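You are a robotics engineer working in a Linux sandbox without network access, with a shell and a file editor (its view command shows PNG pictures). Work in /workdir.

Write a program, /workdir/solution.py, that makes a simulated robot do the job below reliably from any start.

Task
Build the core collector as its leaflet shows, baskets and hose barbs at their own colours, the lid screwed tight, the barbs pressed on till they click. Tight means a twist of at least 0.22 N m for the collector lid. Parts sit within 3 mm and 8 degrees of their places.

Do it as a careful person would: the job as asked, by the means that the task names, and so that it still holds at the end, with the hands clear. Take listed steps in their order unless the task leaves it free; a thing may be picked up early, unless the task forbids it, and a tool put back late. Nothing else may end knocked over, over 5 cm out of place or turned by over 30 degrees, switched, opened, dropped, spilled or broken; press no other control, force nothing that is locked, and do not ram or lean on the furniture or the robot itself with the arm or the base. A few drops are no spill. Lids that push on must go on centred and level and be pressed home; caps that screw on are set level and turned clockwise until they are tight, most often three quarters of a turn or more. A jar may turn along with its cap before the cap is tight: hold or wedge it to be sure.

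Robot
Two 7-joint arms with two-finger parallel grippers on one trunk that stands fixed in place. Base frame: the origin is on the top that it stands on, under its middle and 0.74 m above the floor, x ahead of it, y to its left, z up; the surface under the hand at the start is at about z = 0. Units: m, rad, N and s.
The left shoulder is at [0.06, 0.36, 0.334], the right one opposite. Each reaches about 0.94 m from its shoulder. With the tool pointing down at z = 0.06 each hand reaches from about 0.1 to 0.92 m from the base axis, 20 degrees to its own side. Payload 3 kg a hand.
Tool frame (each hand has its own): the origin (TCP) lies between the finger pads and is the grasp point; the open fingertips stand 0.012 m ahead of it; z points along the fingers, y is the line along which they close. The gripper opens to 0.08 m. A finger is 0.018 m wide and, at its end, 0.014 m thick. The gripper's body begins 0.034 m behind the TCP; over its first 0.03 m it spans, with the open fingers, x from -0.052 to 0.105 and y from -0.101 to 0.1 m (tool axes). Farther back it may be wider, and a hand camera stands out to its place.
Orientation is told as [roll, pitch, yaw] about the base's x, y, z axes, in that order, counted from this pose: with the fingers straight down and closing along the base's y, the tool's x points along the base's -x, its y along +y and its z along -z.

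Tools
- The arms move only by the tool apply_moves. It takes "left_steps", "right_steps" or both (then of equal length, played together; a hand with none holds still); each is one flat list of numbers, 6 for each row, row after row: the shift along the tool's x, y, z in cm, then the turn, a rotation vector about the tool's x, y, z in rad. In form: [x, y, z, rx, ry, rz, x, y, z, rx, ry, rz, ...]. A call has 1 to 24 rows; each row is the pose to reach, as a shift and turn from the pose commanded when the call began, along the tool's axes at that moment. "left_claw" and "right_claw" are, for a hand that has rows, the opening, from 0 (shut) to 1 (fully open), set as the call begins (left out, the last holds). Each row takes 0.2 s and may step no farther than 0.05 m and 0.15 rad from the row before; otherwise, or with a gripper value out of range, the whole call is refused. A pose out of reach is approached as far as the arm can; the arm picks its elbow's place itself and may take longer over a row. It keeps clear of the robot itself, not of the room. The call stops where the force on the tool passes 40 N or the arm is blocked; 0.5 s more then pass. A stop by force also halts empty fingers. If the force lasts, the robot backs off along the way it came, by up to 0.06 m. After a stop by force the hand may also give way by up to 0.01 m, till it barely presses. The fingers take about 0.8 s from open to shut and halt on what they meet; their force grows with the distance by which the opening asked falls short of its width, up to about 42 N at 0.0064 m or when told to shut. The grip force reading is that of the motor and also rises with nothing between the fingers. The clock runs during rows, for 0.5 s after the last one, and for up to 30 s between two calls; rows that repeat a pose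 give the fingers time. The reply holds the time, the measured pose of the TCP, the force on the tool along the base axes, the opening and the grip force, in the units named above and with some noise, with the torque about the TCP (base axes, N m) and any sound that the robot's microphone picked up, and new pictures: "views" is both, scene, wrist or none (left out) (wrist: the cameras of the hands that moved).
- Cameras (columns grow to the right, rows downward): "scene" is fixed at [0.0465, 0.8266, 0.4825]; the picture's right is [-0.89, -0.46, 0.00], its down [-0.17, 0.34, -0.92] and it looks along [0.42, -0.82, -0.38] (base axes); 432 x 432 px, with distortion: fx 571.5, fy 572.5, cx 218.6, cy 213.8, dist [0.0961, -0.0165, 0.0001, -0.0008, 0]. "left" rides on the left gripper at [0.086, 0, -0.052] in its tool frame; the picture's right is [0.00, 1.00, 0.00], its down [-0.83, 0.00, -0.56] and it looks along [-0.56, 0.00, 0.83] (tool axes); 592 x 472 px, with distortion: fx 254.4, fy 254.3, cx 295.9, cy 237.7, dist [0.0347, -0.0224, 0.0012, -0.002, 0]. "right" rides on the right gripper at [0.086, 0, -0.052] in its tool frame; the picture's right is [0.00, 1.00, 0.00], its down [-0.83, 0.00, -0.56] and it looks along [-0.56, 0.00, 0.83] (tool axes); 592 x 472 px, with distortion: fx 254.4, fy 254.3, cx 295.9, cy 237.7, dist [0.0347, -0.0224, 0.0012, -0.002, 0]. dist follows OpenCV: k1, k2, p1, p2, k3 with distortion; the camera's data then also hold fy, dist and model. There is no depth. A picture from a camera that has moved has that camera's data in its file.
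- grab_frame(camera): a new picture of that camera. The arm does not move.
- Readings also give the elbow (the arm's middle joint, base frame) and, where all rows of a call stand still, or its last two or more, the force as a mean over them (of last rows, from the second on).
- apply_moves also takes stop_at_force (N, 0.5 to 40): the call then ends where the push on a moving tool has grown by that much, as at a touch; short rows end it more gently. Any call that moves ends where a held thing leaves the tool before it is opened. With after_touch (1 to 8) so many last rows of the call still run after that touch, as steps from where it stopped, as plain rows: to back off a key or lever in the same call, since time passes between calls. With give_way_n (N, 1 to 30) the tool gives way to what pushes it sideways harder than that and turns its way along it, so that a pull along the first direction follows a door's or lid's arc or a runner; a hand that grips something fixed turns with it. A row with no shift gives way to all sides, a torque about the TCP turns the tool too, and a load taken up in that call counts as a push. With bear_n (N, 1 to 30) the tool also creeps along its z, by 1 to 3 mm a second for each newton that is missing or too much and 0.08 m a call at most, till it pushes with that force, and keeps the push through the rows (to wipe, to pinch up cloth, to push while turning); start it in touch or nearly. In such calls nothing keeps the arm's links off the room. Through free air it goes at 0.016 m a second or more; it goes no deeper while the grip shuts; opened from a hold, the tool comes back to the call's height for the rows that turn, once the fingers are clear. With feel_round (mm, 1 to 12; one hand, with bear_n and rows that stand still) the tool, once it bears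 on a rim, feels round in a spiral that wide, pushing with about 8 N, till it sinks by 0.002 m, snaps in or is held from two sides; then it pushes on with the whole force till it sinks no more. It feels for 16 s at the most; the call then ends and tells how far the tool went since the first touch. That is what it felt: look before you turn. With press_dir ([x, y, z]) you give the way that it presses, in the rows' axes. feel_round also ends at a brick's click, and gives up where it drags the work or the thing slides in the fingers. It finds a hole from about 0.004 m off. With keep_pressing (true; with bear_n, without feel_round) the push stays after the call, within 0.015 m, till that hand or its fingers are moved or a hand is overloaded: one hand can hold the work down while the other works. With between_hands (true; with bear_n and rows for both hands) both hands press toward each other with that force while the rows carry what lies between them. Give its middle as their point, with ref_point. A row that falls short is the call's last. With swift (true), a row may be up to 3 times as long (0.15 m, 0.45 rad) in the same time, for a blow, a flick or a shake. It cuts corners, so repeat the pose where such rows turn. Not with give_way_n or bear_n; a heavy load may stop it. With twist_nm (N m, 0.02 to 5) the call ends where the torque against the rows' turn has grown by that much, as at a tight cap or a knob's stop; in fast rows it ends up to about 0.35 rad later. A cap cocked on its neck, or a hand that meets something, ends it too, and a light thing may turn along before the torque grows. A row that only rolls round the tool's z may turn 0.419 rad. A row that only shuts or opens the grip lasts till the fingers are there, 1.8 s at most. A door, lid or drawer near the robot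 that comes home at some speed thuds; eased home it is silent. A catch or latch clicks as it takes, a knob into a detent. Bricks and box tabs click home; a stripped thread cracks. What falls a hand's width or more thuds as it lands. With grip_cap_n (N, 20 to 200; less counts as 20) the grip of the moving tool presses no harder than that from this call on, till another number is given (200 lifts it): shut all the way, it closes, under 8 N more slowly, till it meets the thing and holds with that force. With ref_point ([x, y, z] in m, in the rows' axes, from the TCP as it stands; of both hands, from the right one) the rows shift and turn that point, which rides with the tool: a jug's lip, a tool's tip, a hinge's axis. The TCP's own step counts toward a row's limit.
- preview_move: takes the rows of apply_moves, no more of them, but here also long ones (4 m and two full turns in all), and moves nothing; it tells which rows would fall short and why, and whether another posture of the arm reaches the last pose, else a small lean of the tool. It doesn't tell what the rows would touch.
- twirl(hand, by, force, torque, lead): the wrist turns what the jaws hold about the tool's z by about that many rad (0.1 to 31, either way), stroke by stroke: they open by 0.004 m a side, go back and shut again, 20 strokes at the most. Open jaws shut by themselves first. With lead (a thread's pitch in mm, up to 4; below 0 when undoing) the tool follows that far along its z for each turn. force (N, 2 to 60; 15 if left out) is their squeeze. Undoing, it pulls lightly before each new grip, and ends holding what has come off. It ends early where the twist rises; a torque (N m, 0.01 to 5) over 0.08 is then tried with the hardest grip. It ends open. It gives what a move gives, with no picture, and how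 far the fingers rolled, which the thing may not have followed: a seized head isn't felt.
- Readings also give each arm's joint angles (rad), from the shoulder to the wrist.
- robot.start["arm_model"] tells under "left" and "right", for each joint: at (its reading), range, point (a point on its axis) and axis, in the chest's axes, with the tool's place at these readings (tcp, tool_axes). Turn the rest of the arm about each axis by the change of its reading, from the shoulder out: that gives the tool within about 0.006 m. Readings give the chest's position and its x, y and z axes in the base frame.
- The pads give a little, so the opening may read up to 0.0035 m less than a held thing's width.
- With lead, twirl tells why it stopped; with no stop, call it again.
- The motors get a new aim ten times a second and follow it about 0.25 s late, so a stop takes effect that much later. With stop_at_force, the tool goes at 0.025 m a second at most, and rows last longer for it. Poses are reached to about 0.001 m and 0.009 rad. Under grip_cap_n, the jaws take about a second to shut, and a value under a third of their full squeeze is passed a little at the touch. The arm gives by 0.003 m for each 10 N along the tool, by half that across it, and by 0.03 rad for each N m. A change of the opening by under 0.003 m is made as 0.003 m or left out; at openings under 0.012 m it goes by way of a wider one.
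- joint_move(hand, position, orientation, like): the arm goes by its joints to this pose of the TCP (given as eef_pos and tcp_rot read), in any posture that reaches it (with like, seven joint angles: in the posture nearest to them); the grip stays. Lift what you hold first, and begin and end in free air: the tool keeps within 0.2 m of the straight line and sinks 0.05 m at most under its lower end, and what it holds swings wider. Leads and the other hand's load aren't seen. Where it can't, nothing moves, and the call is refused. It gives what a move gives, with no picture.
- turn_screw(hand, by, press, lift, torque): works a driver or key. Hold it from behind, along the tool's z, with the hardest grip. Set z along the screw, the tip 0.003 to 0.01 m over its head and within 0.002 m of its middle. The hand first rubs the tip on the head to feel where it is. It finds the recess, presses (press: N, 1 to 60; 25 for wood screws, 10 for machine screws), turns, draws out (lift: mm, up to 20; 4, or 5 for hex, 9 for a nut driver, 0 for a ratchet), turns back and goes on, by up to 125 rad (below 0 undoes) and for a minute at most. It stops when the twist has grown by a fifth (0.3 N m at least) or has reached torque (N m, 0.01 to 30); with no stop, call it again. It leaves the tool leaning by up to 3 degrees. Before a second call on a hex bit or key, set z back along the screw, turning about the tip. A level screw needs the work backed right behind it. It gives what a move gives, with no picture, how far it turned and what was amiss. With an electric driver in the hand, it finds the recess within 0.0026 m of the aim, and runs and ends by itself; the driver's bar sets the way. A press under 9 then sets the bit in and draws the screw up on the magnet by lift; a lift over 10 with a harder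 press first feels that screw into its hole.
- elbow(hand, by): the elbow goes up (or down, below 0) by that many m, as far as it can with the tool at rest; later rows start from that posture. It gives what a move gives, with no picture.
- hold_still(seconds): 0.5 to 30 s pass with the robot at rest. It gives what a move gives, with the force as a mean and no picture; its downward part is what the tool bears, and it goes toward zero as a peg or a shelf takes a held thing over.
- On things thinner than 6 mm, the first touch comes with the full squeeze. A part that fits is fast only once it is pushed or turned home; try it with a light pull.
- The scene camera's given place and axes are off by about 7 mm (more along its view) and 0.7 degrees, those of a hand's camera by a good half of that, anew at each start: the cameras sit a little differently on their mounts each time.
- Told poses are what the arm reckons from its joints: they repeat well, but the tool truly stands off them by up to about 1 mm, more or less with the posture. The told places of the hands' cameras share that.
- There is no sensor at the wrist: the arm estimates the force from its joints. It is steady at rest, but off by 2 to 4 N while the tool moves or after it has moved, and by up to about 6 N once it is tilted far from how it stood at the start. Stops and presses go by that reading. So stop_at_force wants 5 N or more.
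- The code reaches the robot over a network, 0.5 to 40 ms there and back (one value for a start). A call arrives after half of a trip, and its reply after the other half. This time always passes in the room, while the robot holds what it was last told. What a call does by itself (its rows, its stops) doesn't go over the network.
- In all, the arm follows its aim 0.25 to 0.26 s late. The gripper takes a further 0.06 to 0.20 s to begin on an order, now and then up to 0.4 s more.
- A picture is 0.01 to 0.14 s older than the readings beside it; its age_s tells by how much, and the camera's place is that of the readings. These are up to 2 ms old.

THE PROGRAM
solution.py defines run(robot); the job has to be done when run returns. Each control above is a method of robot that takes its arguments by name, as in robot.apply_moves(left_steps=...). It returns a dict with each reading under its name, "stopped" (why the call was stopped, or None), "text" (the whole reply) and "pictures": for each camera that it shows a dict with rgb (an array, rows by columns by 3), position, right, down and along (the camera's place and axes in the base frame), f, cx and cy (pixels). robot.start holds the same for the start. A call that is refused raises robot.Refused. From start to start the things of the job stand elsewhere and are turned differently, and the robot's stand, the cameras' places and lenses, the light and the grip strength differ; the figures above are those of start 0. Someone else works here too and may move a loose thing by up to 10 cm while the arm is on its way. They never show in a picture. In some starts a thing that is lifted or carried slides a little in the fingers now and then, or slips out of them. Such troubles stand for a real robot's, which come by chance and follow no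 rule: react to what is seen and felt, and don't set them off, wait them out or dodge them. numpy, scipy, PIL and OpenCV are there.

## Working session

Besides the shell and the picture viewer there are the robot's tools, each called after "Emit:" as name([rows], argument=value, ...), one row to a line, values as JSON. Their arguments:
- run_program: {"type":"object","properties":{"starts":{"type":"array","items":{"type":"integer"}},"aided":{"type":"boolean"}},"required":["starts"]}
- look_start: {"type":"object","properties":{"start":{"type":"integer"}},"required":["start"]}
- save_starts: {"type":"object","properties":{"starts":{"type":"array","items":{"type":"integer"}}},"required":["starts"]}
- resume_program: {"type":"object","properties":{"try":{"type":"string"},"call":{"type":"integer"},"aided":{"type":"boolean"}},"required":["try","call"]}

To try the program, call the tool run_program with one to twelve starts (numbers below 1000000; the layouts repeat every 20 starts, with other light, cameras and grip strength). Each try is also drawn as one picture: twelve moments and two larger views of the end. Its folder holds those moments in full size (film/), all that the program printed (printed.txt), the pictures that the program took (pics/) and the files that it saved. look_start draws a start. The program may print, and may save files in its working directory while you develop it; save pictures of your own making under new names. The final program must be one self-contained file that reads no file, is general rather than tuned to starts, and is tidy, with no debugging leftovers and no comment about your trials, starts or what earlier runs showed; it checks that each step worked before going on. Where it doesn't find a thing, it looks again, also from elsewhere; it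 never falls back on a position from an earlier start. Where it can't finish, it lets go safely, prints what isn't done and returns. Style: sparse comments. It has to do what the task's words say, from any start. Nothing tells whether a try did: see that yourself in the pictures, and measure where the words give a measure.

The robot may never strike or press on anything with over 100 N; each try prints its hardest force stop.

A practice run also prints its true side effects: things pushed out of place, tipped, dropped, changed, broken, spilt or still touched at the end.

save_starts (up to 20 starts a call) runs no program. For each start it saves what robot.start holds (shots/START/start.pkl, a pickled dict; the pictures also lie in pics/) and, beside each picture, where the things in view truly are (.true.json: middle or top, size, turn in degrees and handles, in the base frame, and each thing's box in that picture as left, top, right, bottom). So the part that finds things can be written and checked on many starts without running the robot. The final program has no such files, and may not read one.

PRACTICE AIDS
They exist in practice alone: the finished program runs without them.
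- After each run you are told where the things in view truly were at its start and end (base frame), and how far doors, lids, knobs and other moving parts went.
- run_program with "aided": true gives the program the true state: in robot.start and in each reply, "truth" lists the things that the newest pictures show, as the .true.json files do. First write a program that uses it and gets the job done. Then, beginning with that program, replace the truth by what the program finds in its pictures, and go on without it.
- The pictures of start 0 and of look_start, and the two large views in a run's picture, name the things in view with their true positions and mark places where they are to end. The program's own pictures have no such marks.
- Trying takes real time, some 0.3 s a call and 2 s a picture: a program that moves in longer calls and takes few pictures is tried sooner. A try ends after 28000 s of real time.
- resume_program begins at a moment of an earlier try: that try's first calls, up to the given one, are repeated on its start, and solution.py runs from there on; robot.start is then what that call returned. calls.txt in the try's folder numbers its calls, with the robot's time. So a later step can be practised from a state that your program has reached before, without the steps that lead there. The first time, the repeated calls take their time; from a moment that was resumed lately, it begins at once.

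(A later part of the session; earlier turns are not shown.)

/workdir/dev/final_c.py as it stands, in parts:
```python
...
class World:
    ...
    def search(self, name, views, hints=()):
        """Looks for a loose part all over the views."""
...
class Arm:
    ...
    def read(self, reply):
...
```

Emit:
run_program(starts=[25207,26220,27241,28264,29285,30308,31330,32352,33373,34395,35417,36439], aided=false)

```text
start 25207: the program ran to its end; ended at 771 s after 516 calls; force stops 1, the hardest at 40 N; side effects: none; picture: runs/049_start25207/film.png
truly, at the start (base frame, m): sieve disc middle [0.172, 0.229, 0.019], turned -5.0 degrees; basket carousel middle [0.364, 0.286, 0.02], turned 26.0 degrees; red core basket middle [0.34, -0.02, 0.031], turned -90.0 degrees; orange core basket middle [0.356, 0.17, 0.031], turned -157.0 degrees; yellow core basket middle [0.272, -0.113, 0.031], turned 127.0 degrees; green core basket middle [0.34, 0.06, 0.031], turned -90.0 degrees; blue core basket middle [0.34, -0.06, 0.031], turned -90.0 degrees; purple core basket middle [0.34, 0.02, 0.031], turned -90.0 degrees; seal ring middle [0.215, -0.205, 0.012], turned -90.0 degrees; collector lid middle [0.375, -0.205, 0.035], turned -90.0 degrees; vacuum hose barb middle [0.4, 0.03, 0.025], turned -90.0 degrees; probe hose barb middle [0.372, -0.046, 0.017], turned -163.0 degrees; core collector leaflet middle [0.57, 0.0, 0.133], turned -90.0 degrees; core collector board middle [0.295, 0.0, 0.009], turned -90.0 degrees; yellow sorting bin middle [0.55, 0.395, 0.028], turned -90.0 degrees; grey sorting bin middle [0.55, -0.395, 0.028], turned -90.0 degrees
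truly, at the end (base frame, m): sieve disc middle [0.22, 0.0, 0.031], turned 10.0 degrees; basket carousel middle [0.22, 0.0, 0.054], turned -90.0 degrees; red core basket middle [0.22, -0.036, 0.047], turned -90.0 degrees; orange core basket middle [0.251, -0.018, 0.047], turned -126.0 degrees; yellow core basket middle [0.251, 0.018, 0.047], turned 128.0 degrees; green core basket middle [0.22, 0.037, 0.047], turned -90.0 degrees; blue core basket middle [0.188, 0.018, 0.047], turned -105.0 degrees; purple core basket middle [0.189, -0.018, 0.047], turned -135.0 degrees; seal ring middle [0.22, -0.001, 0.042], turned -135.0 degrees; collector lid middle [0.22, 0.0, 0.073], turned -91.0 degrees; vacuum hose barb middle [0.219, -0.046, 0.099], turned -91.0 degrees; probe hose barb middle [0.221, 0.046, 0.099], turned -31.0 degrees; collector cup middle [0.22, 0.0, 0.038], turned -90.0 degrees; core collector board middle [0.295, 0.0, 0.009], turned -90.0 degrees; core collector leaflet middle [0.57, 0.0, 0.133], turned -90.0 degrees; blue sorting bin middle [0.55, 0.55, 0.028], turned -90.0 degrees
The collector is built.

start 26220: the program ran to its end; ended at 916 s after 585 calls; force stops 0; side effects: none; picture: runs/049_start26220/film.png
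truly, at the start (base frame, m): sieve disc middle [0.255, 0.175, 0.019], turned 149.0 degrees; basket carousel middle [0.42, 0.304, 0.018], turned -71.0 degrees; red core basket middle [0.39, -0.02, 0.031], turned -90.0 degrees; orange core basket middle [0.43, 0.125, 0.031], turned -114.0 degrees; yellow core basket middle [0.347, -0.115, 0.031], turned -74.0 degrees; green core basket middle [0.39, 0.06, 0.031], turned -90.0 degrees; blue core basket middle [0.39, -0.06, 0.031], turned -90.0 degrees; purple core basket middle [0.39, 0.02, 0.031], turned -90.0 degrees; seal ring middle [0.265, -0.205, 0.012], turned -90.0 degrees; collector lid middle [0.434, -0.242, 0.035], turned -94.0 degrees; vacuum hose barb middle [0.455, 0.057, 0.017], turned 159.0 degrees; probe hose barb middle [0.466, -0.05, 0.017], turned -19.0 degrees; yellow sorting bin middle [0.6, 0.395, 0.028], turned -90.0 degrees; core collector leaflet middle [0.62, 0.0, 0.133], turned -90.0 degrees; grey sorting bin middle [0.6, -0.395, 0.028], turned -90.0 degrees; blue sorting bin middle [0.6, 0.55, 0.028], turned -90.0 degrees
truly, at the end (base frame, m): sieve disc middle [0.27, 0.001, 0.031], turned 150.0 degrees; basket carousel middle [0.27, 0.0, 0.054], turned -91.0 degrees; red core basket middle [0.27, -0.036, 0.047], turned -90.0 degrees; orange core basket middle [0.301, -0.018, 0.047], turned -116.0 degrees; yellow core basket middle [0.302, 0.018, 0.047], turned -74.0 degrees; green core basket middle [0.27, 0.035, 0.047], turned -90.0 degrees; blue core basket middle [0.239, 0.018, 0.047], turned -90.0 degrees; purple core basket middle [0.239, -0.018, 0.047], turned -135.0 degrees; seal ring middle [0.27, -0.001, 0.042], turned -90.0 degrees; collector lid middle [0.27, 0.0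, 0.073], turned -106.0 degrees; vacuum hose barb middle [0.257, -0.044, 0.099], turned -90.0 degrees; probe hose barb middle [0.282, 0.044, 0.099], turned -32.0 degrees; collector cup middle [0.27, 0.0, 0.038], turned -90.0 degrees; core collector board middle [0.345, 0.0, 0.009], turned -90.0 degrees; core collector leaflet middle [0.62, 0.0, 0.133], turned -90.0 degrees; teal sorting bin middle [0.6, -0.55, 0.028], turned -90.0 degrees
blue barb: the part has slipped out.
The collector is built.

start 27241: the program ran to its end; ended at 663 s after 466 calls; force stops 0; side effects: none; picture: runs/049_start27241/film.png
truly, at the start (base frame, m): sieve disc middle [0.242, 0.153, 0.019], turned 157.0 degrees; basket carousel middle [0.407, 0.237, 0.02], turned -82.0 degrees; red core basket middle [0.39, -0.02, 0.031], turned -90.0 degrees; orange core basket middle [0.422, 0.107, 0.031], turned 47.0 degrees; yellow core basket middle [0.433, -0.114, 0.031], turned -132.0 degrees; green core basket middle [0.39, 0.06, 0.031], turned -90.0 degrees; blue core basket middle [0.39, -0.06, 0.031], turned -90.0 degrees; purple core basket middle [0.39, 0.02, 0.031], turned -90.0 degrees; seal ring middle [0.265, -0.205, 0.012], turned -90.0 degrees; collector lid middle [0.425, -0.205, 0.035], turned -90.0 degrees; vacuum hose barb middle [0.45, 0.03, 0.025], turned -90.0 degrees; probe hose barb middle [0.45, -0.03, 0.025], turned -90.0 degrees; core collector leaflet middle [0.62, 0.0, 0.133], turned -90.0 degrees; core collector board middle [0.345, 0.0, 0.009], turned -90.0 degrees; grey sorting bin middle [0.6, -0.395, 0.028], turned -90.0 degrees; yellow sorting bin middle [0.6, 0.395, 0.028], turned -90.0 degrees
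truly, at the end (base frame, m): sieve disc middle [0.27, 0.0, 0.031], turned 157.0 degrees; basket carousel middle [0.27, 0.0, 0.054], turned -90.0 degrees; red core basket middle [0.27, -0.036, 0.047], turned -89.0 degrees; orange core basket middle [0.301, -0.018, 0.047], turned 48.0 degrees; yellow core basket middle [0.301, 0.018, 0.047], turned -176.0 degrees; green core basket middle [0.269, 0.036, 0.047], turned -90.0 degrees; blue core basket middle [0.239, 0.018, 0.047], turned -104.0 degrees; purple core basket middle [0.239, -0.018, 0.047], turned -90.0 degrees; seal ring middle [0.269, -0.001, 0.042], turned -91.0 degrees; collector lid middle [0.27, 0.0, 0.073], turned -91.0 degrees; vacuum hose barb middle [0.269, -0.046, 0.099], turned -91.0 degrees; probe hose barb middle [0.271, 0.046, 0.099], turned -91.0 degrees; collector cup middle [0.27, 0.0, 0.038], turned -90.0 degrees; core collector board middle [0.345, 0.0, 0.009], turned -90.0 degrees; core collector leaflet middle [0.62, 0.0, 0.133], turned -90.0 degrees; blue sorting bin middle [0.6, 0.55, 0.028], turned -90.0 degrees
The collector is built.

start 28264: the program ran to its end; ended at 760 s after 510 calls; force stops 0; side effects: none; picture: runs/049_start28264/film.png
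truly, at the start (base frame, m): sieve disc middle [0.184, 0.257, 0.019], turned -179.0 degrees; basket carousel middle [0.415, 0.215, 0.02], turned -55.0 degrees; red core basket middle [0.39, -0.02, 0.031], turned -90.0 degrees; orange core basket middle [0.431, 0.113, 0.031], turned -54.0 degrees; yellow core basket middle [0.337, -0.105, 0.031], turned -106.0 degrees; green core basket middle [0.39, 0.06, 0.031], turned -90.0 degrees; blue core basket middle [0.39, -0.06, 0.031], turned -90.0 degrees; purple core basket middle [0.39, 0.02, 0.031], turned -90.0 degrees; seal ring middle [0.265, -0.205, 0.012], turned -90.0 degrees; collector lid middle [0.425, -0.205, 0.035], turned -90.0 degrees; vacuum hose barb middle [0.45, 0.03, 0.025], turned -90.0 degrees; probe hose barb middle [0.453, -0.005, 0.017], turned -43.0 degrees; core collector leaflet middle [0.62, 0.0, 0.133], turned -90.0 degrees; yellow sorting bin middle [0.6, 0.395, 0.028], turned -90.0 degrees; grey sorting bin middle [0.6, -0.395, 0.028], turned -90.0 degrees; blue sorting bin middle [0.6, 0.55, 0.028], turned -90.0 degrees
truly, at the end (base frame, m): sieve disc middle [0.269, 0.0, 0.031], turned 172.0 degrees; basket carousel middle [0.27, 0.0, 0.054], turned -91.0 degrees; red core basket middle [0.269, -0.036, 0.047], turned -90.0 degrees; orange core basket middle [0.3, -0.018, 0.047], turned -55.0 degrees; yellow core basket middle [0.301, 0.018, 0.047], turned -106.0 degrees; green core basket middle [0.27, 0.036, 0.047], turned -45.0 degrees; blue core basket middle [0.238, 0.018, 0.047], turned -89.0 degrees; purple core basket middle [0.238, -0.017, 0.047], turned -45.0 degrees; seal ring middle [0.27, 0.0, 0.042], turned -90.0 degrees; collector lid middle [0.27, 0.0, 0.073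], turned -91.0 degrees; vacuum hose barb middle [0.269, -0.046, 0.099], turned -92.0 degrees; probe hose barb middle [0.271, 0.046, 0.099], turned 62.0 degrees; collector cup middle [0.27, 0.0, 0.038], turned -90.0 degrees; core collector board middle [0.345, 0.0, 0.009], turned -90.0 degrees; core collector leaflet middle [0.62, 0.0, 0.133], turned -90.0 degrees; blue sorting bin middle [0.6, 0.55, 0.028], turned -90.0 degrees
The collector is built.

start 29285: the program ran to its end; ended at 887 s after 560 calls; force stops 0; side effects: none; picture: runs/049_start29285/film.png
truly, at the start (base frame, m): sieve disc middle [0.238, 0.277, 0.019], turned 31.0 degrees; basket carousel middle [0.392, 0.252, 0.02], turned -87.0 degrees; red core basket middle [0.39, 0.03, 0.031], turned -90.0 degrees; orange core basket middle [0.328, 0.161, 0.031], turned -102.0 degrees; yellow core basket middle [0.341, -0.069, 0.031], turned -178.0 degrees; green core basket middle [0.39, 0.11, 0.031], turned -90.0 degrees; blue core basket middle [0.303, -0.042, 0.031], turned -86.0 degrees; purple core basket middle [0.39, 0.07, 0.031], turned -90.0 degrees; seal ring middle [0.265, -0.155, 0.012], turned -90.0 degrees; collector lid middle [0.418, -0.175, 0.035], turned 100.0 degrees; vacuum hose barb middle [0.435, 0.109, 0.017], turned 163.0 degrees; probe hose barb middle [0.442, -0.007, 0.017], turned -34.0 degrees; core collector leaflet middle [0.62, 0.05, 0.133], turned -90.0 degrees; yellow sorting bin middle [0.6, 0.445, 0.028], turned -90.0 degrees; grey sorting bin middle [0.6, -0.345, 0.028], turned -90.0 degrees; core collector board middle [0.345, 0.05, 0.009], turned -90.0 degrees
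truly, at the end (base frame, m): sieve disc middle [0.27, 0.05, 0.031], turned 38.0 degrees; basket carousel middle [0.27, 0.05, 0.054], turned -90.0 degrees; red core basket middle [0.269, 0.014, 0.047], turned -89.0 degrees; orange core basket middle [0.301, 0.032, 0.047], turned -102.0 degrees; yellow core basket middle [0.301, 0.068, 0.047], turned -149.0 degrees; green core basket middle [0.27, 0.085, 0.047], turned -90.0 degrees; blue core basket middle [0.238, 0.069, 0.047], turned -86.0 degrees; purple core basket middle [0.239, 0.032, 0.047], turned -105.0 degrees; seal ring middle [0.27, 0.05, 0.042], turned -75.0 degrees; collector lid middle [0.27, 0.05, 0.073], turned -91.0 degrees; vacuum hose barb middle [0.269, 0.004, 0.099], turned 28.0 degrees; probe hose barb middle [0.271, 0.096, 0.099], turned 60.0 degrees; collector cup middle [0.27, 0.05, 0.038], turned -90.0 degrees; core collector board middle [0.345, 0.05, 0.009], turned -90.0 degrees; core collector leaflet middle [0.62, 0.05, 0.133], turned -90.0 degrees; blue sorting bin middle [0.6, 0.6, 0.028], turned -90.0 degrees
The collector is built.

start 30308: the program ran to its end; ended at 829 s after 557 calls; force stops 0; side effects: none; picture: runs/049_start30308/film.png
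truly, at the start (base frame, m): sieve disc middle [0.179, 0.163, 0.019], turned 92.0 degrees; basket carousel middle [0.402, 0.188, 0.02], turned -63.0 degrees; red core basket middle [0.39, -0.12, 0.031], turned -90.0 degrees; orange core basket middle [0.302, -0.003, 0.031], turned -163.0 degrees; yellow core basket middle [0.39, -0.2, 0.031], turned -90.0 degrees; green core basket middle [0.39, -0.04, 0.031], turned -90.0 degrees; blue core basket middle [0.39, -0.16, 0.031], turned -90.0 degrees; purple core basket middle [0.39, -0.08, 0.031], turned -90.0 degrees; seal ring middle [0.265, -0.305, 0.012], turned -90.0 degrees; collector lid middle [0.425, -0.305, 0.035], turned -90.0 degrees; vacuum hose barb middle [0.437, -0.043, 0.017], turned -172.0 degrees; probe hose barb middle [0.459, -0.122, 0.017], turned 136.0 degrees; core collector leaflet middle [0.622, -0.073, 0.133], turned -90.0 degrees; yellow sorting bin middle [0.6, 0.295, 0.028], turned -90.0 degrees; grey sorting bin middle [0.6, -0.495, 0.028], turned -90.0 degrees; core collector board middle [0.345, -0.1, 0.009], turned -90.0 degrees
truly, at the end (base frame, m): sieve disc middle [0.27, -0.099, 0.031], turned 127.0 degrees; basket carousel middle [0.27, -0.1, 0.054], turned -90.0 degrees; red core basket middle [0.271, -0.136, 0.047], turned -90.0 degrees; orange core basket middle [0.301, -0.118, 0.047], turned -148.0 degrees; yellow core basket middle [0.301, -0.082, 0.047], turned -120.0 degrees; green core basket middle [0.27, -0.065, 0.047], turned -90.0 degrees; blue core basket middle [0.239, -0.083, 0.047], turned -90.0 degrees; purple core basket middle [0.239, -0.118, 0.047], turned -135.0 degrees; seal ring middle [0.27, -0.099, 0.042], turned -90.0 degrees; collector lid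 middle [0.27, -0.1, 0.073], turned -91.0 degrees; vacuum hose barb middle [0.269, -0.146, 0.099], turned 27.0 degrees; probe hose barb middle [0.271, -0.054, 0.099], turned -107.0 degrees; collector cup middle [0.27, -0.1, 0.038], turned -90.0 degrees; core collector board middle [0.345, -0.1, 0.009], turned -90.0 degrees; core collector leaflet middle [0.622, -0.073, 0.133], turned -90.0 degrees; teal sorting bin middle [0.6, -0.65, 0.028], turned -90.0 degrees
The collector is built.

start 31330: the program ran to its end; ended at 749 s after 510 calls; force stops 0; side effects: none; picture: runs/049_start31330/film.png
truly, at the start (base frame, m): sieve disc middle [0.253, 0.202, 0.019], turned -123.0 degrees; basket carousel middle [0.415, 0.165, 0.02], turned -55.0 degrees; red core basket middle [0.39, -0.07, 0.031], turned -90.0 degrees; orange core basket middle [0.39, 0.05, 0.031], turned -90.0 degrees; yellow core basket middle [0.39, -0.15, 0.031], turned -90.0 degrees; green core basket middle [0.39, 0.01, 0.031], turned -90.0 degrees; blue core basket middle [0.362, -0.112, 0.031], turned 68.0 degrees; purple core basket middle [0.39, -0.03, 0.031], turned -90.0 degrees; seal ring middle [0.229, -0.244, 0.012], turned 0.0 degrees; collector lid middle [0.397, -0.266, 0.035], turned -99.0 degrees; vacuum hose barb middle [0.423, -0.046, 0.017], turned -175.0 degrees; probe hose barb middle [0.45, -0.08, 0.025], turned -90.0 degrees; core collector leaflet middle [0.62, -0.05, 0.133], turned -90.0 degrees; yellow sorting bin middle [0.6, 0.345, 0.028], turned -90.0 degrees; grey sorting bin middle [0.6, -0.445, 0.028], turned -90.0 degrees; core collector board middle [0.345, -0.05, 0.009], turned -90.0 degrees
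truly, at the end (base frame, m): sieve disc middle [0.268, -0.051, 0.031], turned -124.0 degrees; basket carousel middle [0.269, -0.05, 0.054], turned -92.0 degrees; red core basket middle [0.267, -0.086, 0.047], turned -92.0 degrees; orange core basket middle [0.299, -0.069, 0.047], turned -92.0 degrees; yellow core basket middle [0.3, -0.033, 0.047], turned -46.0 degrees; green core basket middle [0.27, -0.014, 0.047], turned -92.0 degrees; blue core basket middle [0.238, -0.032, 0.047], turned 67.0 degrees; purple core basket middle [0.237, -0.067, 0.047], turned -47.0 degrees; seal ring middle [0.268, -0.05, 0.042], turned 14.0 degrees; collector lid middle [0.268, -0.05, 0.073], turned -93.0 degrees; vacuum hose barb middle [0.265, -0.096, 0.099], turned 57.0 degrees; probe hose barb middle [0.271, -0.004, 0.099], turned -91.0 degrees; collector cup middle [0.268, -0.05, 0.038], turned -92.0 degrees; core collector board middle [0.345, -0.05, 0.009], turned -90.0 degrees; core collector leaflet middle [0.62, -0.05, 0.133], turned -90.0 degrees; teal sorting bin middle [0.6, -0.6, 0.028], turned -90.0 degrees
The collector is built.

start 32352: the program ran to its end; ended at 756 s after 516 calls; force stops 0; side effects: none; picture: runs/049_start32352/film.png
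truly, at the start (base frame, m): sieve disc middle [0.241, 0.225, 0.019], turned -48.0 degrees; basket carousel middle [0.421, 0.165, 0.02], turned 10.0 degrees; red core basket middle [0.39, -0.02, 0.031], turned -90.0 degrees; orange core basket middle [0.333, 0.117, 0.031], turned 137.0 degrees; yellow core basket middle [0.363, -0.102, 0.031], turned 144.0 degrees; green core basket middle [0.39, 0.06, 0.031], turned -90.0 degrees; blue core basket middle [0.429, -0.085, 0.031], turned -26.0 degrees; purple core basket middle [0.39, 0.02, 0.031], turned -90.0 degrees; collector lid middle [0.427, -0.225, 0.035], turned -176.0 degrees; vacuum hose barb middle [0.45, 0.003, 0.017], turned -113.0 degrees; probe hose barb middle [0.45, -0.03, 0.025], turned -90.0 degrees; core collector leaflet middle [0.62, 0.0, 0.133], turned -90.0 degrees; grey sorting bin middle [0.6, -0.395, 0.028], turned -90.0 degrees; core collector board middle [0.345, 0.0, 0.009], turned -90.0 degrees; yellow sorting bin middle [0.6, 0.395, 0.028], turned -90.0 degrees; collector cup middle [0.27, 0.0, 0.038], turned -90.0 degrees
truly, at the end (base frame, m): sieve disc middle [0.27, 0.0, 0.031], turned -48.0 degrees; basket carousel middle [0.27, 0.0, 0.054], turned -90.0 degrees; red core basket middle [0.27, -0.036, 0.047], turned -91.0 degrees; orange core basket middle [0.301, -0.018, 0.047], turned 137.0 degrees; yellow core basket middle [0.301, 0.018, 0.047], turned 144.0 degrees; green core basket middle [0.27, 0.036, 0.047], turned -90.0 degrees; blue core basket middle [0.239, 0.017, 0.047], turned -26.0 degrees; purple core basket middle [0.239, -0.018, 0.047], turned -163.0 degrees; seal ring middle [0.27, 0.001, 0.042], turned -89.0 degrees; collector lid middle [0.27, 0.0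, 0.073], turned -91.0 degrees; vacuum hose barb middle [0.269, -0.046, 0.099], turned 58.0 degrees; probe hose barb middle [0.271, 0.046, 0.099], turned -90.0 degrees; collector cup middle [0.27, 0.0, 0.038], turned -90.0 degrees; core collector board middle [0.345, 0.0, 0.009], turned -90.0 degrees; core collector leaflet middle [0.62, 0.0, 0.133], turned -90.0 degrees; blue sorting bin middle [0.6, 0.55, 0.028], turned -90.0 degrees
The collector is built.

start 33373: the program ran to its end; ended at 806 s after 548 calls; force stops 0; side effects: none; picture: runs/049_start33373/film.png
truly, at the start (base frame, m): sieve disc middle [0.287, 0.205, 0.017], turned -68.0 degrees; basket carousel middle [0.426, 0.17, 0.02], turned 174.0 degrees; red core basket middle [0.39, -0.12, 0.031], turned -90.0 degrees; orange core basket middle [0.326, 0.003, 0.031], turned -158.0 degrees; yellow core basket middle [0.327, -0.211, 0.031], turned -141.0 degrees; green core basket middle [0.39, -0.04, 0.031], turned -90.0 degrees; blue core basket middle [0.39, -0.16, 0.031], turned -90.0 degrees; purple core basket middle [0.419, -0.079, 0.031], turned -44.0 degrees; seal ring middle [0.251, -0.319, 0.012], turned -72.0 degrees; collector lid middle [0.425, -0.305, 0.035], turned -90.0 degrees; vacuum hose barb middle [0.468, -0.101, 0.017], turned -74.0 degrees; probe hose barb middle [0.45, -0.13, 0.025], turned -90.0 degrees; yellow sorting bin middle [0.6, 0.295, 0.028], turned -90.0 degrees; core collector leaflet middle [0.62, -0.1, 0.133], turned -90.0 degrees; core collector board middle [0.345, -0.1, 0.009], turned -90.0 degrees; collector cup middle [0.27, -0.1, 0.038], turned -90.0 degrees
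truly, at the end (base frame, m): sieve disc middle [0.27, -0.1, 0.031], turned -68.0 degrees; basket carousel middle [0.27, -0.1, 0.054], turned -91.0 degrees; red core basket middle [0.269, -0.137, 0.047], turned -90.0 degrees; orange core basket middle [0.3, -0.119, 0.047], turned -149.0 degrees; yellow core basket middle [0.301, -0.083, 0.047], turned -140.0 degrees; green core basket middle [0.27, -0.065, 0.047], turned -45.0 degrees; blue core basket middle [0.239, -0.082, 0.047], turned -88.0 degrees; purple core basket middle [0.238, -0.118, 0.047], turned -44.0 degrees; seal ring middle [0.27, -0.1, 0.042], turned -59.0 degrees; collector lid middle [0.27, -0.1, 0.073], turned -91.0 degrees; vacuum hose barb middle [0.269, -0.146, 0.099], turned 29.0 degrees; probe hose barb middle [0.271, -0.054, 0.099], turned -92.0 degrees; collector cup middle [0.27, -0.1, 0.038], turned -90.0 degrees; core collector board middle [0.345, -0.1, 0.009], turned -90.0 degrees; core collector leaflet middle [0.62, -0.1, 0.133], turned -90.0 degrees; teal sorting bin middle [0.6, -0.65, 0.028], turned -90.0 degrees
orange basket: the part has slipped out.
blue barb: the part has slipped out.
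The collector is built.

start 34395: the program ran to its end; ended at 802 s after 539 calls; force stops 0; side effects: none; picture: runs/049_start34395/film.png
truly, at the start (base frame, m): sieve disc middle [0.216, 0.261, 0.019], turned -179.0 degrees; basket carousel middle [0.42, 0.235, 0.02], turned 90.0 degrees; red core basket middle [0.39, -0.02, 0.031], turned -90.0 degrees; orange core basket middle [0.397, 0.153, 0.031], turned 62.0 degrees; yellow core basket middle [0.362, -0.102, 0.031], turned -118.0 degrees; green core basket middle [0.39, 0.06, 0.031], turned -90.0 degrees; blue core basket middle [0.39, -0.06, 0.031], turned -90.0 degrees; purple core basket middle [0.39, 0.02, 0.031], turned -90.0 degrees; seal ring middle [0.265, -0.205, 0.012], turned -90.0 degrees; collector lid middle [0.418, -0.237, 0.035], turned -86.0 degrees; vacuum hose barb middle [0.45, 0.03, 0.025], turned -90.0 degrees; probe hose barb middle [0.435, -0.022, 0.017], turned -93.0 degrees; core collector leaflet middle [0.621, 0.024, 0.133], turned -90.0 degrees; grey sorting bin middle [0.6, -0.395, 0.028], turned -90.0 degrees; yellow sorting bin middle [0.6, 0.395, 0.028], turned -90.0 degrees; core collector board middle [0.345, 0.0, 0.009], turned -90.0 degrees
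truly, at the end (base frame, m): sieve disc middle [0.27, 0.001, 0.031], turned 173.0 degrees; basket carousel middle [0.269, 0.001, 0.054], turned -88.0 degrees; red core basket middle [0.271, -0.036, 0.047], turned -90.0 degrees; orange core basket middle [0.301, -0.016, 0.047], turned 63.0 degrees; yellow core basket middle [0.3, 0.02, 0.047], turned -117.0 degrees; green core basket middle [0.269, 0.037, 0.047], turned -89.0 degrees; blue core basket middle [0.237, 0.018, 0.047], turned -89.0 degrees; purple core basket middle [0.239, -0.018, 0.047], turned -133.0 degrees; seal ring middle [0.268, 0.001, 0.042], turned -89.0 degrees; collector lid middle [0.269, 0.001, 0.073], turned -105.0 degrees; vacuum hose barb middle [0.257, -0.044, 0.099], turned -92.0 degrees; probe hose barb middle [0.281, 0.045, 0.099], turned 70.0 degrees; collector cup middle [0.269, 0.001, 0.038], turned -89.0 degrees; core collector board middle [0.345, 0.0, 0.009], turned -90.0 degrees; core collector leaflet middle [0.621, 0.024, 0.133], turned -90.0 degrees; blue sorting bin middle [0.6, 0.55, 0.028], turned -90.0 degrees
blue basket: the part has slipped out.
The collector is built.

start 35417: the program ran to its end; ended at 671 s after 467 calls; force stops 0; side effects: none; picture: runs/049_start35417/film.png
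truly, at the start (base frame, m): sieve disc middle [0.274, 0.413, 0.017], turned 2.0 degrees; basket carousel middle [0.425, 0.385, 0.02], turned 13.0 degrees; red core basket middle [0.39, 0.08, 0.031], turned -90.0 degrees; orange core basket middle [0.363, 0.249, 0.031], turned -40.0 degrees; yellow core basket middle [0.312, 0.003, 0.031], turned 145.0 degrees; green core basket middle [0.39, 0.16, 0.031], turned -90.0 degrees; blue core basket middle [0.425, 0.022, 0.031], turned -149.0 degrees; purple core basket middle [0.39, 0.12, 0.031], turned -90.0 degrees; seal ring middle [0.265, -0.105, 0.012], turned -90.0 degrees; collector lid middle [0.412, -0.166, 0.035], turned 92.0 degrees; vacuum hose barb middle [0.45, 0.13, 0.025], turned -90.0 degrees; probe hose barb middle [0.45, 0.07, 0.025], turned -90.0 degrees; core collector leaflet middle [0.62, 0.1, 0.133], turned -90.0 degrees; yellow sorting bin middle [0.6, 0.495, 0.028], turned -90.0 degrees; grey sorting bin middle [0.6, -0.295, 0.028], turned -90.0 degrees; blue sorting bin middle [0.6, 0.65, 0.028], turned -90.0 degrees
truly, at the end (base frame, m): sieve disc middle [0.27, 0.1, 0.031], turned -42.0 degrees; basket carousel middle [0.27, 0.1, 0.054], turned -89.0 degrees; red core basket middle [0.27, 0.064, 0.047], turned -89.0 degrees; orange core basket middle [0.301, 0.082, 0.047], turned -40.0 degrees; yellow core basket middle [0.301, 0.118, 0.047], turned 85.0 degrees; green core basket middle [0.269, 0.136, 0.047], turned -89.0 degrees; blue core basket middle [0.239, 0.117, 0.047], turned -149.0 degrees; purple core basket middle [0.239, 0.081, 0.047], turned -135.0 degrees; seal ring middle [0.269, 0.101, 0.042], turned -89.0 degrees; collector lid middle [0.27, 0.1, 0.073], turned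 -93.0 degrees; vacuum hose barb middle [0.268, 0.054, 0.099], turned -90.0 degrees; probe hose barb middle [0.272, 0.146, 0.099], turned -90.0 degrees; collector cup middle [0.27, 0.1, 0.038], turned -89.0 degrees; core collector board middle [0.345, 0.1, 0.009], turned -90.0 degrees; core collector leaflet middle [0.62, 0.1, 0.133], turned -90.0 degrees; blue sorting bin middle [0.6, 0.65, 0.028], turned -90.0 degrees
The collector is built.

start 36439: the program ran to its end; ended at 781 s after 514 calls; force stops 1, the hardest at 40 N; side effects: none; picture: runs/049_start36439/film.png
truly, at the start (base frame, m): sieve disc middle [0.275, 0.249, 0.019], turned -99.0 degrees; basket carousel middle [0.429, 0.236, 0.02], turned -180.0 degrees; red core basket middle [0.39, -0.02, 0.031], turned -90.0 degrees; orange core basket middle [0.341, 0.151, 0.031], turned 106.0 degrees; yellow core basket middle [0.39, -0.1, 0.031], turned -90.0 degrees; green core basket middle [0.39, 0.06, 0.031], turned -90.0 degrees; blue core basket middle [0.39, -0.06, 0.031], turned -90.0 degrees; purple core basket middle [0.39, 0.02, 0.031], turned -90.0 degrees; seal ring middle [0.265, -0.205, 0.012], turned -90.0 degrees; collector lid middle [0.425, -0.205, 0.035], turned -90.0 degrees; vacuum hose barb middle [0.465, 0.047, 0.017], turned 173.0 degrees; probe hose barb middle [0.45, -0.03, 0.025], turned -90.0 degrees; yellow sorting bin middle [0.6, 0.395, 0.028], turned -90.0 degrees; core collector leaflet middle [0.62, 0.0, 0.133], turned -90.0 degrees; blue sorting bin middle [0.6, 0.55, 0.028], turned -90.0 degrees; grey sorting bin middle [0.6, -0.395, 0.028], turned -90.0 degrees
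truly, at the end (base frame, m): basket carousel middle [0.27, 0.001, 0.054], turned -90.0 degrees; red core basket middle [0.27, -0.036, 0.047], turned -90.0 degrees; orange core basket middle [0.301, -0.017, 0.047], turned 106.0 degrees; yellow core basket middle [0.301, 0.019, 0.047], turned -120.0 degrees; green core basket middle [0.269, 0.037, 0.047], turned -90.0 degrees; blue core basket middle [0.239, 0.019, 0.047], turned -90.0 degrees; purple core basket middle [0.239, -0.018, 0.047], turned -135.0 degrees; seal ring middle [0.269, 0.001, 0.042], turned -88.0 degrees; collector lid middle [0.27, 0.0, 0.073], turned -92.0 degrees; vacuum hose barb middle [0.269, -0.046, 0.099], turned -63.0 degrees; probe hose barb middle [0.271, 0.046, 0.099], turned -92.0 degrees; collector cup middle [0.27, 0.0, 0.038], turned -90.0 degrees; core collector board middle [0.345, 0.0, 0.009], turned -90.0 degrees; core collector leaflet middle [0.62, 0.0, 0.133], turned -90.0 degrees; teal sorting bin middle [0.6, -0.55, 0.028], turned -90.0 degrees
The collector is built.
```

```bash
cd /workdir/dev; grep -n "def seats" -A16 s4.py; grep -n "def seat" -A16 s3.py; grep -n "def sits" -A28 s3.py; for s in 26220 34395; do echo $s: $(ls ../runs/049_start$s/pics | grep png | tail -44 | tr '\n' ' '); done; python3 - <<'EOF'
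for s,a,b in (('049_start26220',320,400),('049_start34395',335,415),('049_start26220',560,585),('049_start34395',514,539)):
    t=[float(l.split()[1]) for l in open(f'/workdir/runs/{s}/calls.txt') if l[0].isdigit()]
    print(s,' '.join(f'{i+1}:{t[i]-t[i-1]:.1f}' for i in range(a,b)))
EOF
```

```text
286:    def seats(self, body):
287-        seat = self.world.seat(body.name)
288-        if seat.kind == "carousel":
289-            return [(seat, 0.0)]
290-        if seat.kind == "lid":
291-            return [(seat.at(seat.p, spin(LID_TURN + a)), 10 * abs(wrap(a))) for a in angles(12)]
292-        lifts = {"basket": (0.0, 0.005, 0.011), "ring": (0.017,)}.get(seat.kind, (0.0,))
293-        return [(seat.at(seat.p + lift * UP, spin(yaw)), 800 * (lift - lifts[0]))
294-                for lift in lifts for yaw in angles(24)]
295-
296-    def free_spots(self, body, count):
297-        """Open places on the board, the roomiest first."""
298-        ground = self.world.ground
299-        spots = GRID[::15, ::15].reshape(-1, 3) + 0.014 * UP
300-        gaps = np.minimum.reduce([ground.distance(spots), ground.inside(spots) + 0.025]
301-                                 + [other.distance(spots) for other in self.world.others(body.name)])
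302-        return [at_height(spots[i], BOARD_TOP) for i in np.argsort(-gaps)[:count]
159:    def seat(self, name):
160-        part = Body(name)
161-        p = self["cup"].p
162-        if part.kind == "basket":
163-            p = self["carousel"].world(hole_at(part.colour))
164-        elif part.kind == "barb":
165-            p = self["lid"].world([0.0, PORTS[part.colour], 0.035])
166-        return part.at(at_height(p, KINDS[part.kind].seat))
167-
168-    def deck(self):
169-        """Height of the topmost plate of the collector."""
170-        return max(self[name].p[2] + self[name].tubes[0].top for name in self.built if name in DECKS)
171-
172-    def holes(self):
173-        built = "carousel" in self.built
174-        return [at_height(self["carousel"].world(hole_at(c)), KINDS["basket"].seat) for c in HOLES if built]
175-
296:    def sits(self, name, views):
297-        """Whether close views show the part in its place; None where they show too little of it."""
298-        seat = self.seat(name)
299-        seat = seat.at(at_height(seat.p, LID_TIGHT if name == "lid" else seat.p[2]), righted(self[name].R))
300-        if seat.kind == "sieve":
301-            self.bodies[name] = seat
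302-            return all(pierced(view, seat) for view in views)
303-        turns = [seat.R] + [round_guesses(seat, view, seat.p[2])[0].R for view in views if seat.kind in KEYED]
304-        sink = 0.0005 if seat.kind == "basket" else 0.002
305-        found = max((self.slide(seat.at(seat.p, R), views, 0.002, sink, lean, (9, 6, 4, 3, 2, 2))
306-                     for R in turns for lean in ((0.1,) if seat.wide else (0.0, 0.1))),
307-                    key=lambda f: f.support - 0.2 * (not seat.wide and f.body.tilt > 0.01))
308-        off = found.body.middle - seat.middle
309-        note("sits", found.body, off * 1e3, round(found.support, 2), round(found.seen, 2))  #dev
310-        if found.seen < 0.2:
311-            return None
312-        level = found.body.tilt < (0.05 if seat.wide else 0.1)
313-        good = bool(found.support > FOUND and np.linalg.norm(off) < 0.0028 and level)
314-        if found.support > FOUND:
315-            self.bodies[name] = seat.at(seat.p, righted(found.body.R)) if good and seat.wide else found.body
316-        return good
26220: 282_right.png 290_right.png 293_right.png 303_right.png 307_right.png 315_left.png 317_left.png 328_left.png 331_left.png 342_left.png 347_left.png 353_right.png 355_right.png 366_right.png 369_right.png 415_right.png 417_right.png 421_right.png 423_right.png 440_right.png 442_right.png 462_left.png 464_left.png 475_left.png 478_left.png 487_left.png 489_left.png 492_left.png 494_left.png 515_right.png 517_right.png 532_left.png 533_right.png 538_left.png 540_left.png 560_left.png 562_left.png 581_left.png 583_left.png 593_left.png 596_left.png 617_left.png 619_left.png 622_left.png
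34395: 253_right.png 267_left.png 268_right.png 272_left.png 274_left.png 283_left.png 286_left.png 297_left.png 301_left.png 305_left.png 307_left.png 316_left.png 319_left.png 330_left.png 334_left.png 338_left.png 340_left.png 350_left.png 353_left.png 365_left.png 369_left.png 376_right.png 379_right.png 389_right.png 392_right.png 438_right.png 440_right.png 443_right.png 445_right.png 465_left.png 467_left.png 488_right.png 490_right.png 498_right.png 501_right.png 521_right.png 523_right.png 525_right.png 527_right.png 535_right.png 538_right.png 569_right.png 571_right.png 573_right.png
049_start26220 321:5.3 322:1.2 323:0.7 324:1.3 325:1.8 326:0.7 327:1.1 328:0.9 329:0.9 330:0.8 331:1.7 332:0.8 333:1.3 334:0.8 335:0.7 336:1.7 337:4.8 338:1.1 339:3.1 340:0.8 341:1.7 342:5.3 343:0.8 344:1.5 345:3.2 346:0.7 347:1.7 348:5.4 349:0.7 350:1.6 351:3.1 352:0.7 353:1.8 354:2.1 355:2.0 356:0.7 357:0.7 358:1.4 359:7.2 360:1.1 361:0.8 362:0.7 363:2.0 364:1.0 365:1.1 366:1.7 367:0.8 368:0.7 369:0.8 370:2.5 371:0.7 372:2.2 373:5.3 374:1.1 375:0.8 376:1.3 377:0.8 378:1.0 379:3.4 380:1.5 381:1.1 382:1.8 383:1.3 384:1.9 385:1.4 386:2.1 387:2.6 388:1.1 389:1.5 390:1.6 391:0.7 392:1.8 393:0.7 394:1.4 395:0.7 396:1.0 397:3.2 398:1.5 399:1.4 400:1.7
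049_start34395 336:1.0 337:2.1 338:1.6 339:1.3 340:1.7 341:1.1 342:0.7 343:5.3 344:0.9 345:0.8 346:1.4 347:1.7 348:0.7 349:1.1 350:0.9 351:0.9 352:0.7 353:1.8 354:1.0 355:1.1 356:0.7 357:0.7 358:1.5 359:4.7 360:1.1 361:3.1 362:0.8 363:1.7 364:5.3 365:0.9 366:1.7 367:3.1 368:0.8 369:1.7 370:5.3 371:0.7 372:1.9 373:3.1 374:0.8 375:1.7 376:2.5 377:1.1 378:0.7 379:0.7 380:2.0 381:5.1 382:1.5 383:0.7 384:0.8 385:2.0 386:0.9 387:1.1 388:1.7 389:0.7 390:0.7 391:0.7 392:2.5 393:0.8 394:1.9 395:3.1 396:0.7 397:1.3 398:0.7 399:1.1 400:2.9 401:1.7 402:1.2 403:1.7 404:1.3 405:2.3 406:1.3 407:2.3 408:2.3 409:1.2 410:1.5 411:1.6 412:5.4 413:0.7 414:2.1 415:2.7
049_start26220 561:1.4 562:0.7 563:0.7 564:2.6 565:0.7 566:3.0 567:0.7 568:0.8 569:2.4 570:1.5 571:1.1 572:0.8 573:0.7 574:2.0 575:0.9 576:1.3 577:0.8 578:0.7 579:2.0 580:1.0 581:1.1 582:1.7 583:1.6 584:1.1 585:1.5
049_start34395 515:1.3 516:0.8 517:0.7 518:2.5 519:0.7 520:1.4 521:0.7 522:0.7 523:2.3 524:1.8 525:1.1 526:0.7 527:0.7 528:1.5 529:0.9 530:1.1 531:0.7 532:0.7 533:2.0 534:0.9 535:1.1 536:1.7 537:1.1 538:1.1 539:1.6
```

```bash
cd /workdir; python3 - <<'EOF'
import re,glob
for f in sorted(glob.glob('runs/0[1-4]*_start*/log.txt')):
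    L=open(f).read().splitlines()
    e=[l for l in L if '# entry lid' in l or '# sunk lid' in l]
    st=[l.split('stroke ')[1].split(' [')[0].replace(' ','').replace('True','T').replace('False','F') for l in L if '# stroke' in l]
    fl=[l for l in L if '# follow lid' in l]
    if e and st and fl:
        y=lambda l: re.search(r' y(-?\d+).*?Y(-?\d+)',l)
        a,b=y(e[-1]),y(fl[-1])
        print(f[5:-8],'start',a and a.groups(),'end',b and b.groups(),' '.join(st))
EOF
```

```text
015_start3 start ('156', '155') end ('-26', '-26') 213T0 376F1 417T0 523T0 546F1 547F2
016_start3 start ('156', '156') end ('-29', '-29') 214T0 394T0 523T0 547F1 549F2 5F1 5F2
018_start0 start ('156', '156') end ('-28', '-28') 214T0 394T0 523T0 548F1 549F2 1F1 2F2
018_start7 start ('156', '155') end ('-29', '-30') 208T0 388T0 523T0 550F1 551F2 5F1 6F2
019_start1 start ('156', '156') end ('-30', '-30') 210T0 390T0 523T0 545F1 546F2 1F1 2F2
019_start12 start ('-174', '-174') end ('-15', '-14') 89T0 269T0 449T0 523T0 563T0 566F1 566F2 1F1 1F2
019_start13 start ('-174', '-174') end ('-6', '-7') 140T0 320T0 501T0 523T0 563T0 571F1 571F2 1F1 1F2
019_start14 start ('156', '156') end ('-30', '-31') 210T0 390T0 523T0 546F1 546F2 1F1 1F2
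019_start15 start ('-174', '-174') end ('-1', '-1') 106T0 286T0 466T0 523T0 547F1 547F2 1F1 2F2
019_start16 start ('-174', '-174') end ('-2', '-1') 105T0 286T0 466T0 523T0 547F1 548F2 1F1 1F2
019_start17 start ('-174', '-174') end ('-80', '-80') 99T0 279T0 459T0 523T0 528F1 567T0 608T0 624F1 629F2 1F1 2F2
019_start19 start ('156', '156') end ('-30', '-30') 210T0 389T0 523T0 545F1 546F2 1F1 2F2
019_start2 start ('-174', '-174') end ('-4', '-4') 90T0 271T0 450T0 523T0 550F1 550F2 0F1 1F2
019_start4 start ('156', '156') end ('-33', '-33') 211T0 391T0 523T0 549F1 550F2 1F1 2F2
019_start5 start ('-174', '-173') end ('-26', '-27') 132T0 229F1 269T0 312F1 352T0 484F1 524T0 564T0 574F1 574F2 1F1 2F2
019_start9 start ('-174', '-174') end ('-2', '-2') 57T0 238T0 417T0 523T0 548F1 548F2 1F1 1F2
024_start1 start ('156', '156') end ('-33', '-33') 211T0 391T0 523T0 560F1 560F2 1F1 2F2
024_start12 start ('-174', '-174') end ('-1', '0') 90T0 270T0 451T0 523T0 554F1 554F2 0F1 1F2
024_start8 start ('-174', '-174') end ('0', '0') 114T0 294T0 474T0 523T0 545F1 546F2 1F1 2F2
025_start10 start ('-174', '-174') end ('-7', '-6') 110T0 290T0 470T0 524T0 555F1 555F2 0F1 0F2
025_start11 start ('-174', '-174') end ('-1', '0') 103T0 283T0 463T0 523T0 557F1 557F2 1F1 1F2
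025_start18 start ('-174', '-174') end ('-0', '0') 99T0 279T0 460F0 524T0 560F1 561F2 1F1 1F2
025_start19 start ('-174', '-174') end ('-3', '-2') 105T0 285T0 370F0 465T0 524T0 556F1 556F2 1F1 1F2
025_start3 start ('-174', '-174') end ('-0', '0') 106T0 286T0 373F0 378F0 418T0 459T0 499T0 539T0 554F1 554F2 1F1 1F2
025_start5 start ('-174', '-174') end ('-24', '-25') 131T0 311T0 491T0 524T0 564T0 576F1 577F2 1F1 1F2
025_start6 start ('-174', '-174') end ('0', '0') 102T0 282T0 462T0 468F0 508T0 548T0 553F1 554F2
028_start120 start ('-174', '-173') end ('-1', '0') 106T0 286T0 466T0 523T0 557F1 558F2 1F1 1F2
028_start121 start ('-174', '-174') end ('-0', '0') 105T0 286T0 466T0 523T0 563T0 568F1 569F2 1F1 2F2
028_start122 start ('-174', '-174') end ('-2', '-2') 90T0 270T0 282F0 322T0 362T0 402T0 442T0 482T0 523T0 552F1 552F2 0F1 1F2
028_start123 start ('-174', '-174') end ('-0', '0') 106T0 146F0 286T0 466T0 524T0 557F1 558F2 1F1 1F2
028_start124 start ('-174', '-174') end ('-1', '0') 33F0 135T0 315T0 495T0 501F0 541T0 554F1 554F2 1F1 1F2
028_start125 start ('-174', '-174') end ('-1', '0') 103T0 283T0 463T0 524T0 554F1 556F2 1F1 1F2
028_start126 start ('-174', '-174') end ('-1', '0') 102T0 282T0 462T0 523T0 556F1 557F2 1F1 1F2
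028_start127 start ('-174', '-174') end ('-1', '0') 141T0 321T0 373F0 501T0 523T0 554F1 554F2 1F1 1F2
028_start128 start ('-174', '-174') end ('1', '0') 141T0 147F0 187T0 227T0 267T0 307T0 347T0 387T0 427T0 468T0 508T0 548T0 555F1 555F2 1F1 2F2
028_start129 start ('-174', '-174') end ('-1', '-1') 57T0 237T0 417T0 524T0 554F1 555F2 0F1 0F2
028_start130 start ('-174', '-174') end ('-1', '0') 110T0 290T0 469T0 523T0 555F1 556F2 1F1 1F2
028_start131 start ('-174', '-174') end ('-1', '-1') 102T0 282T0 288F0 328T0 368T0 408T0 448T0 488T0 528T0 554F1 554F2 1F1 1F2
030_start132 start ('-174', '-174') end ('-1', '-1') 90T0 96F0 136T0 176T0 216T0 256T0 296T0 336T0 376T0 417T0 457T0 497T0 537T0 550F1 551F2 1F1 1F2
030_start133 start ('-174', '-174') end ('-0', '0') 140T0 321T0 500T0 505F0 545T0 553F1 554F2 1F1 1F2
030_start134 start ('-174', '-174') end ('0', '0') 105T0 285T0 465T0 523T0 558F1 558F2 1F1 1F2
030_start135 start ('-174', '-174') end ('-1', '-1') 106T0 285T0 292F0 332T0 372T0 412T0 452T0 492T0 532T0 552F1 553F2 1F1 1F2
030_start136 start ('-174', '-174') end ('-1', '-1') 105T0 285T0 465T0 523T0 555F1 556F2 1F1 1F2
030_start137 start ('-174', '-174') end ('-0', '0') 100T0 106F0 146T0 186T0 227T0 267T0 307T0 347T0 387T0 427T0 468T0 507T0 548T0 552F1 553F2 1F1 2F2
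030_start138 start ('-174', '-174') end ('-1', '0') 100T0 148F0 190F0 280T0 460T0 523T0 556F1 556F2 1F1 1F2
030_start139 start ('-174', '-174') end ('-1', '0') 106T0 285F0 465T0 472F0 512T0 552T0 553F1 553F2 1F1 1F2
030_start244 start ('-174', '-174') end ('-0', '0') 106T0 285T0 465T0 523T0 552F1 552F2 1F1 1F2
030_start247 start ('-174', '-174') end ('-1', '0') 142T0 322T0 502T0 523T0 555F1 556F2 0F1 1F2
030_start248 start ('-174', '-174') end ('0', '0') 141T0 321T0 500T0 505F0 545T0 555F1 556F2 1F1 2F2
030_start251 start ('-174', '-174') end ('-0', '0') 103T0 283T0 403F0 463T0 523T0 557F1 558F2 1F1 1F2
033_start6105 start ('-174', '-174') end ('-4', '-4') 131T0 311T0 322F0 362T0 402T0 442T0 483T0 520F1 549F1 549F2 0F1 1F2
033_start9168 start ('-174', '-174') end ('1', '1') 141T0 321T0 501T0 523T0 554F1 554F2 1F1 2F2
039_start307 start ('-174', '-174') end ('-1', '-1') 141T0 321T0 330F0 370T0 410T0 451T0 490T0 528F1 547F1 547F2 0F1 1F2
039_start310 start ('-174', '-174') end ('0', '0') 183T0 364T0 523T0 546F1 546F2 1F1 2F2
039_start325 start ('-174', '-174') end ('-1', '0') 102T0 282T0 462T0 524T0 546F1 546F2 1F1 1F2
039_start330 start ('-174', '-174') end ('-1', '-1') 29F0 93T0 165F0 273T0 454T0 523T0 548F1 548F2 1F1 1F2
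039_start6105 start ('-174', '-175') end ('-0', '0') 102T0 282T0 462T0 523T0 544F1 545F2 1F1 1F2
039_start9168 start ('-174', '-174') end ('1', '1') 140T0 321T0 500T0 524T0 544F1 545F2 2F1 2F2
045_start11227 start ('-174', '-174') end ('-0', '0') 141T0 283F0 456T0 523T0 545F1 546F2 1F1 1F2
045_start13000 start ('-174', '-174') end ('-1', '0') 106T0 286T0 465T0 523T0 546F1 547F2 1F1 3F2
045_start21167 start ('-174', '-174') end ('-1', '0') 141T0 192F0 321T0 385F0 501T0 523T0 546F1 546F2 1F1 2F2
```

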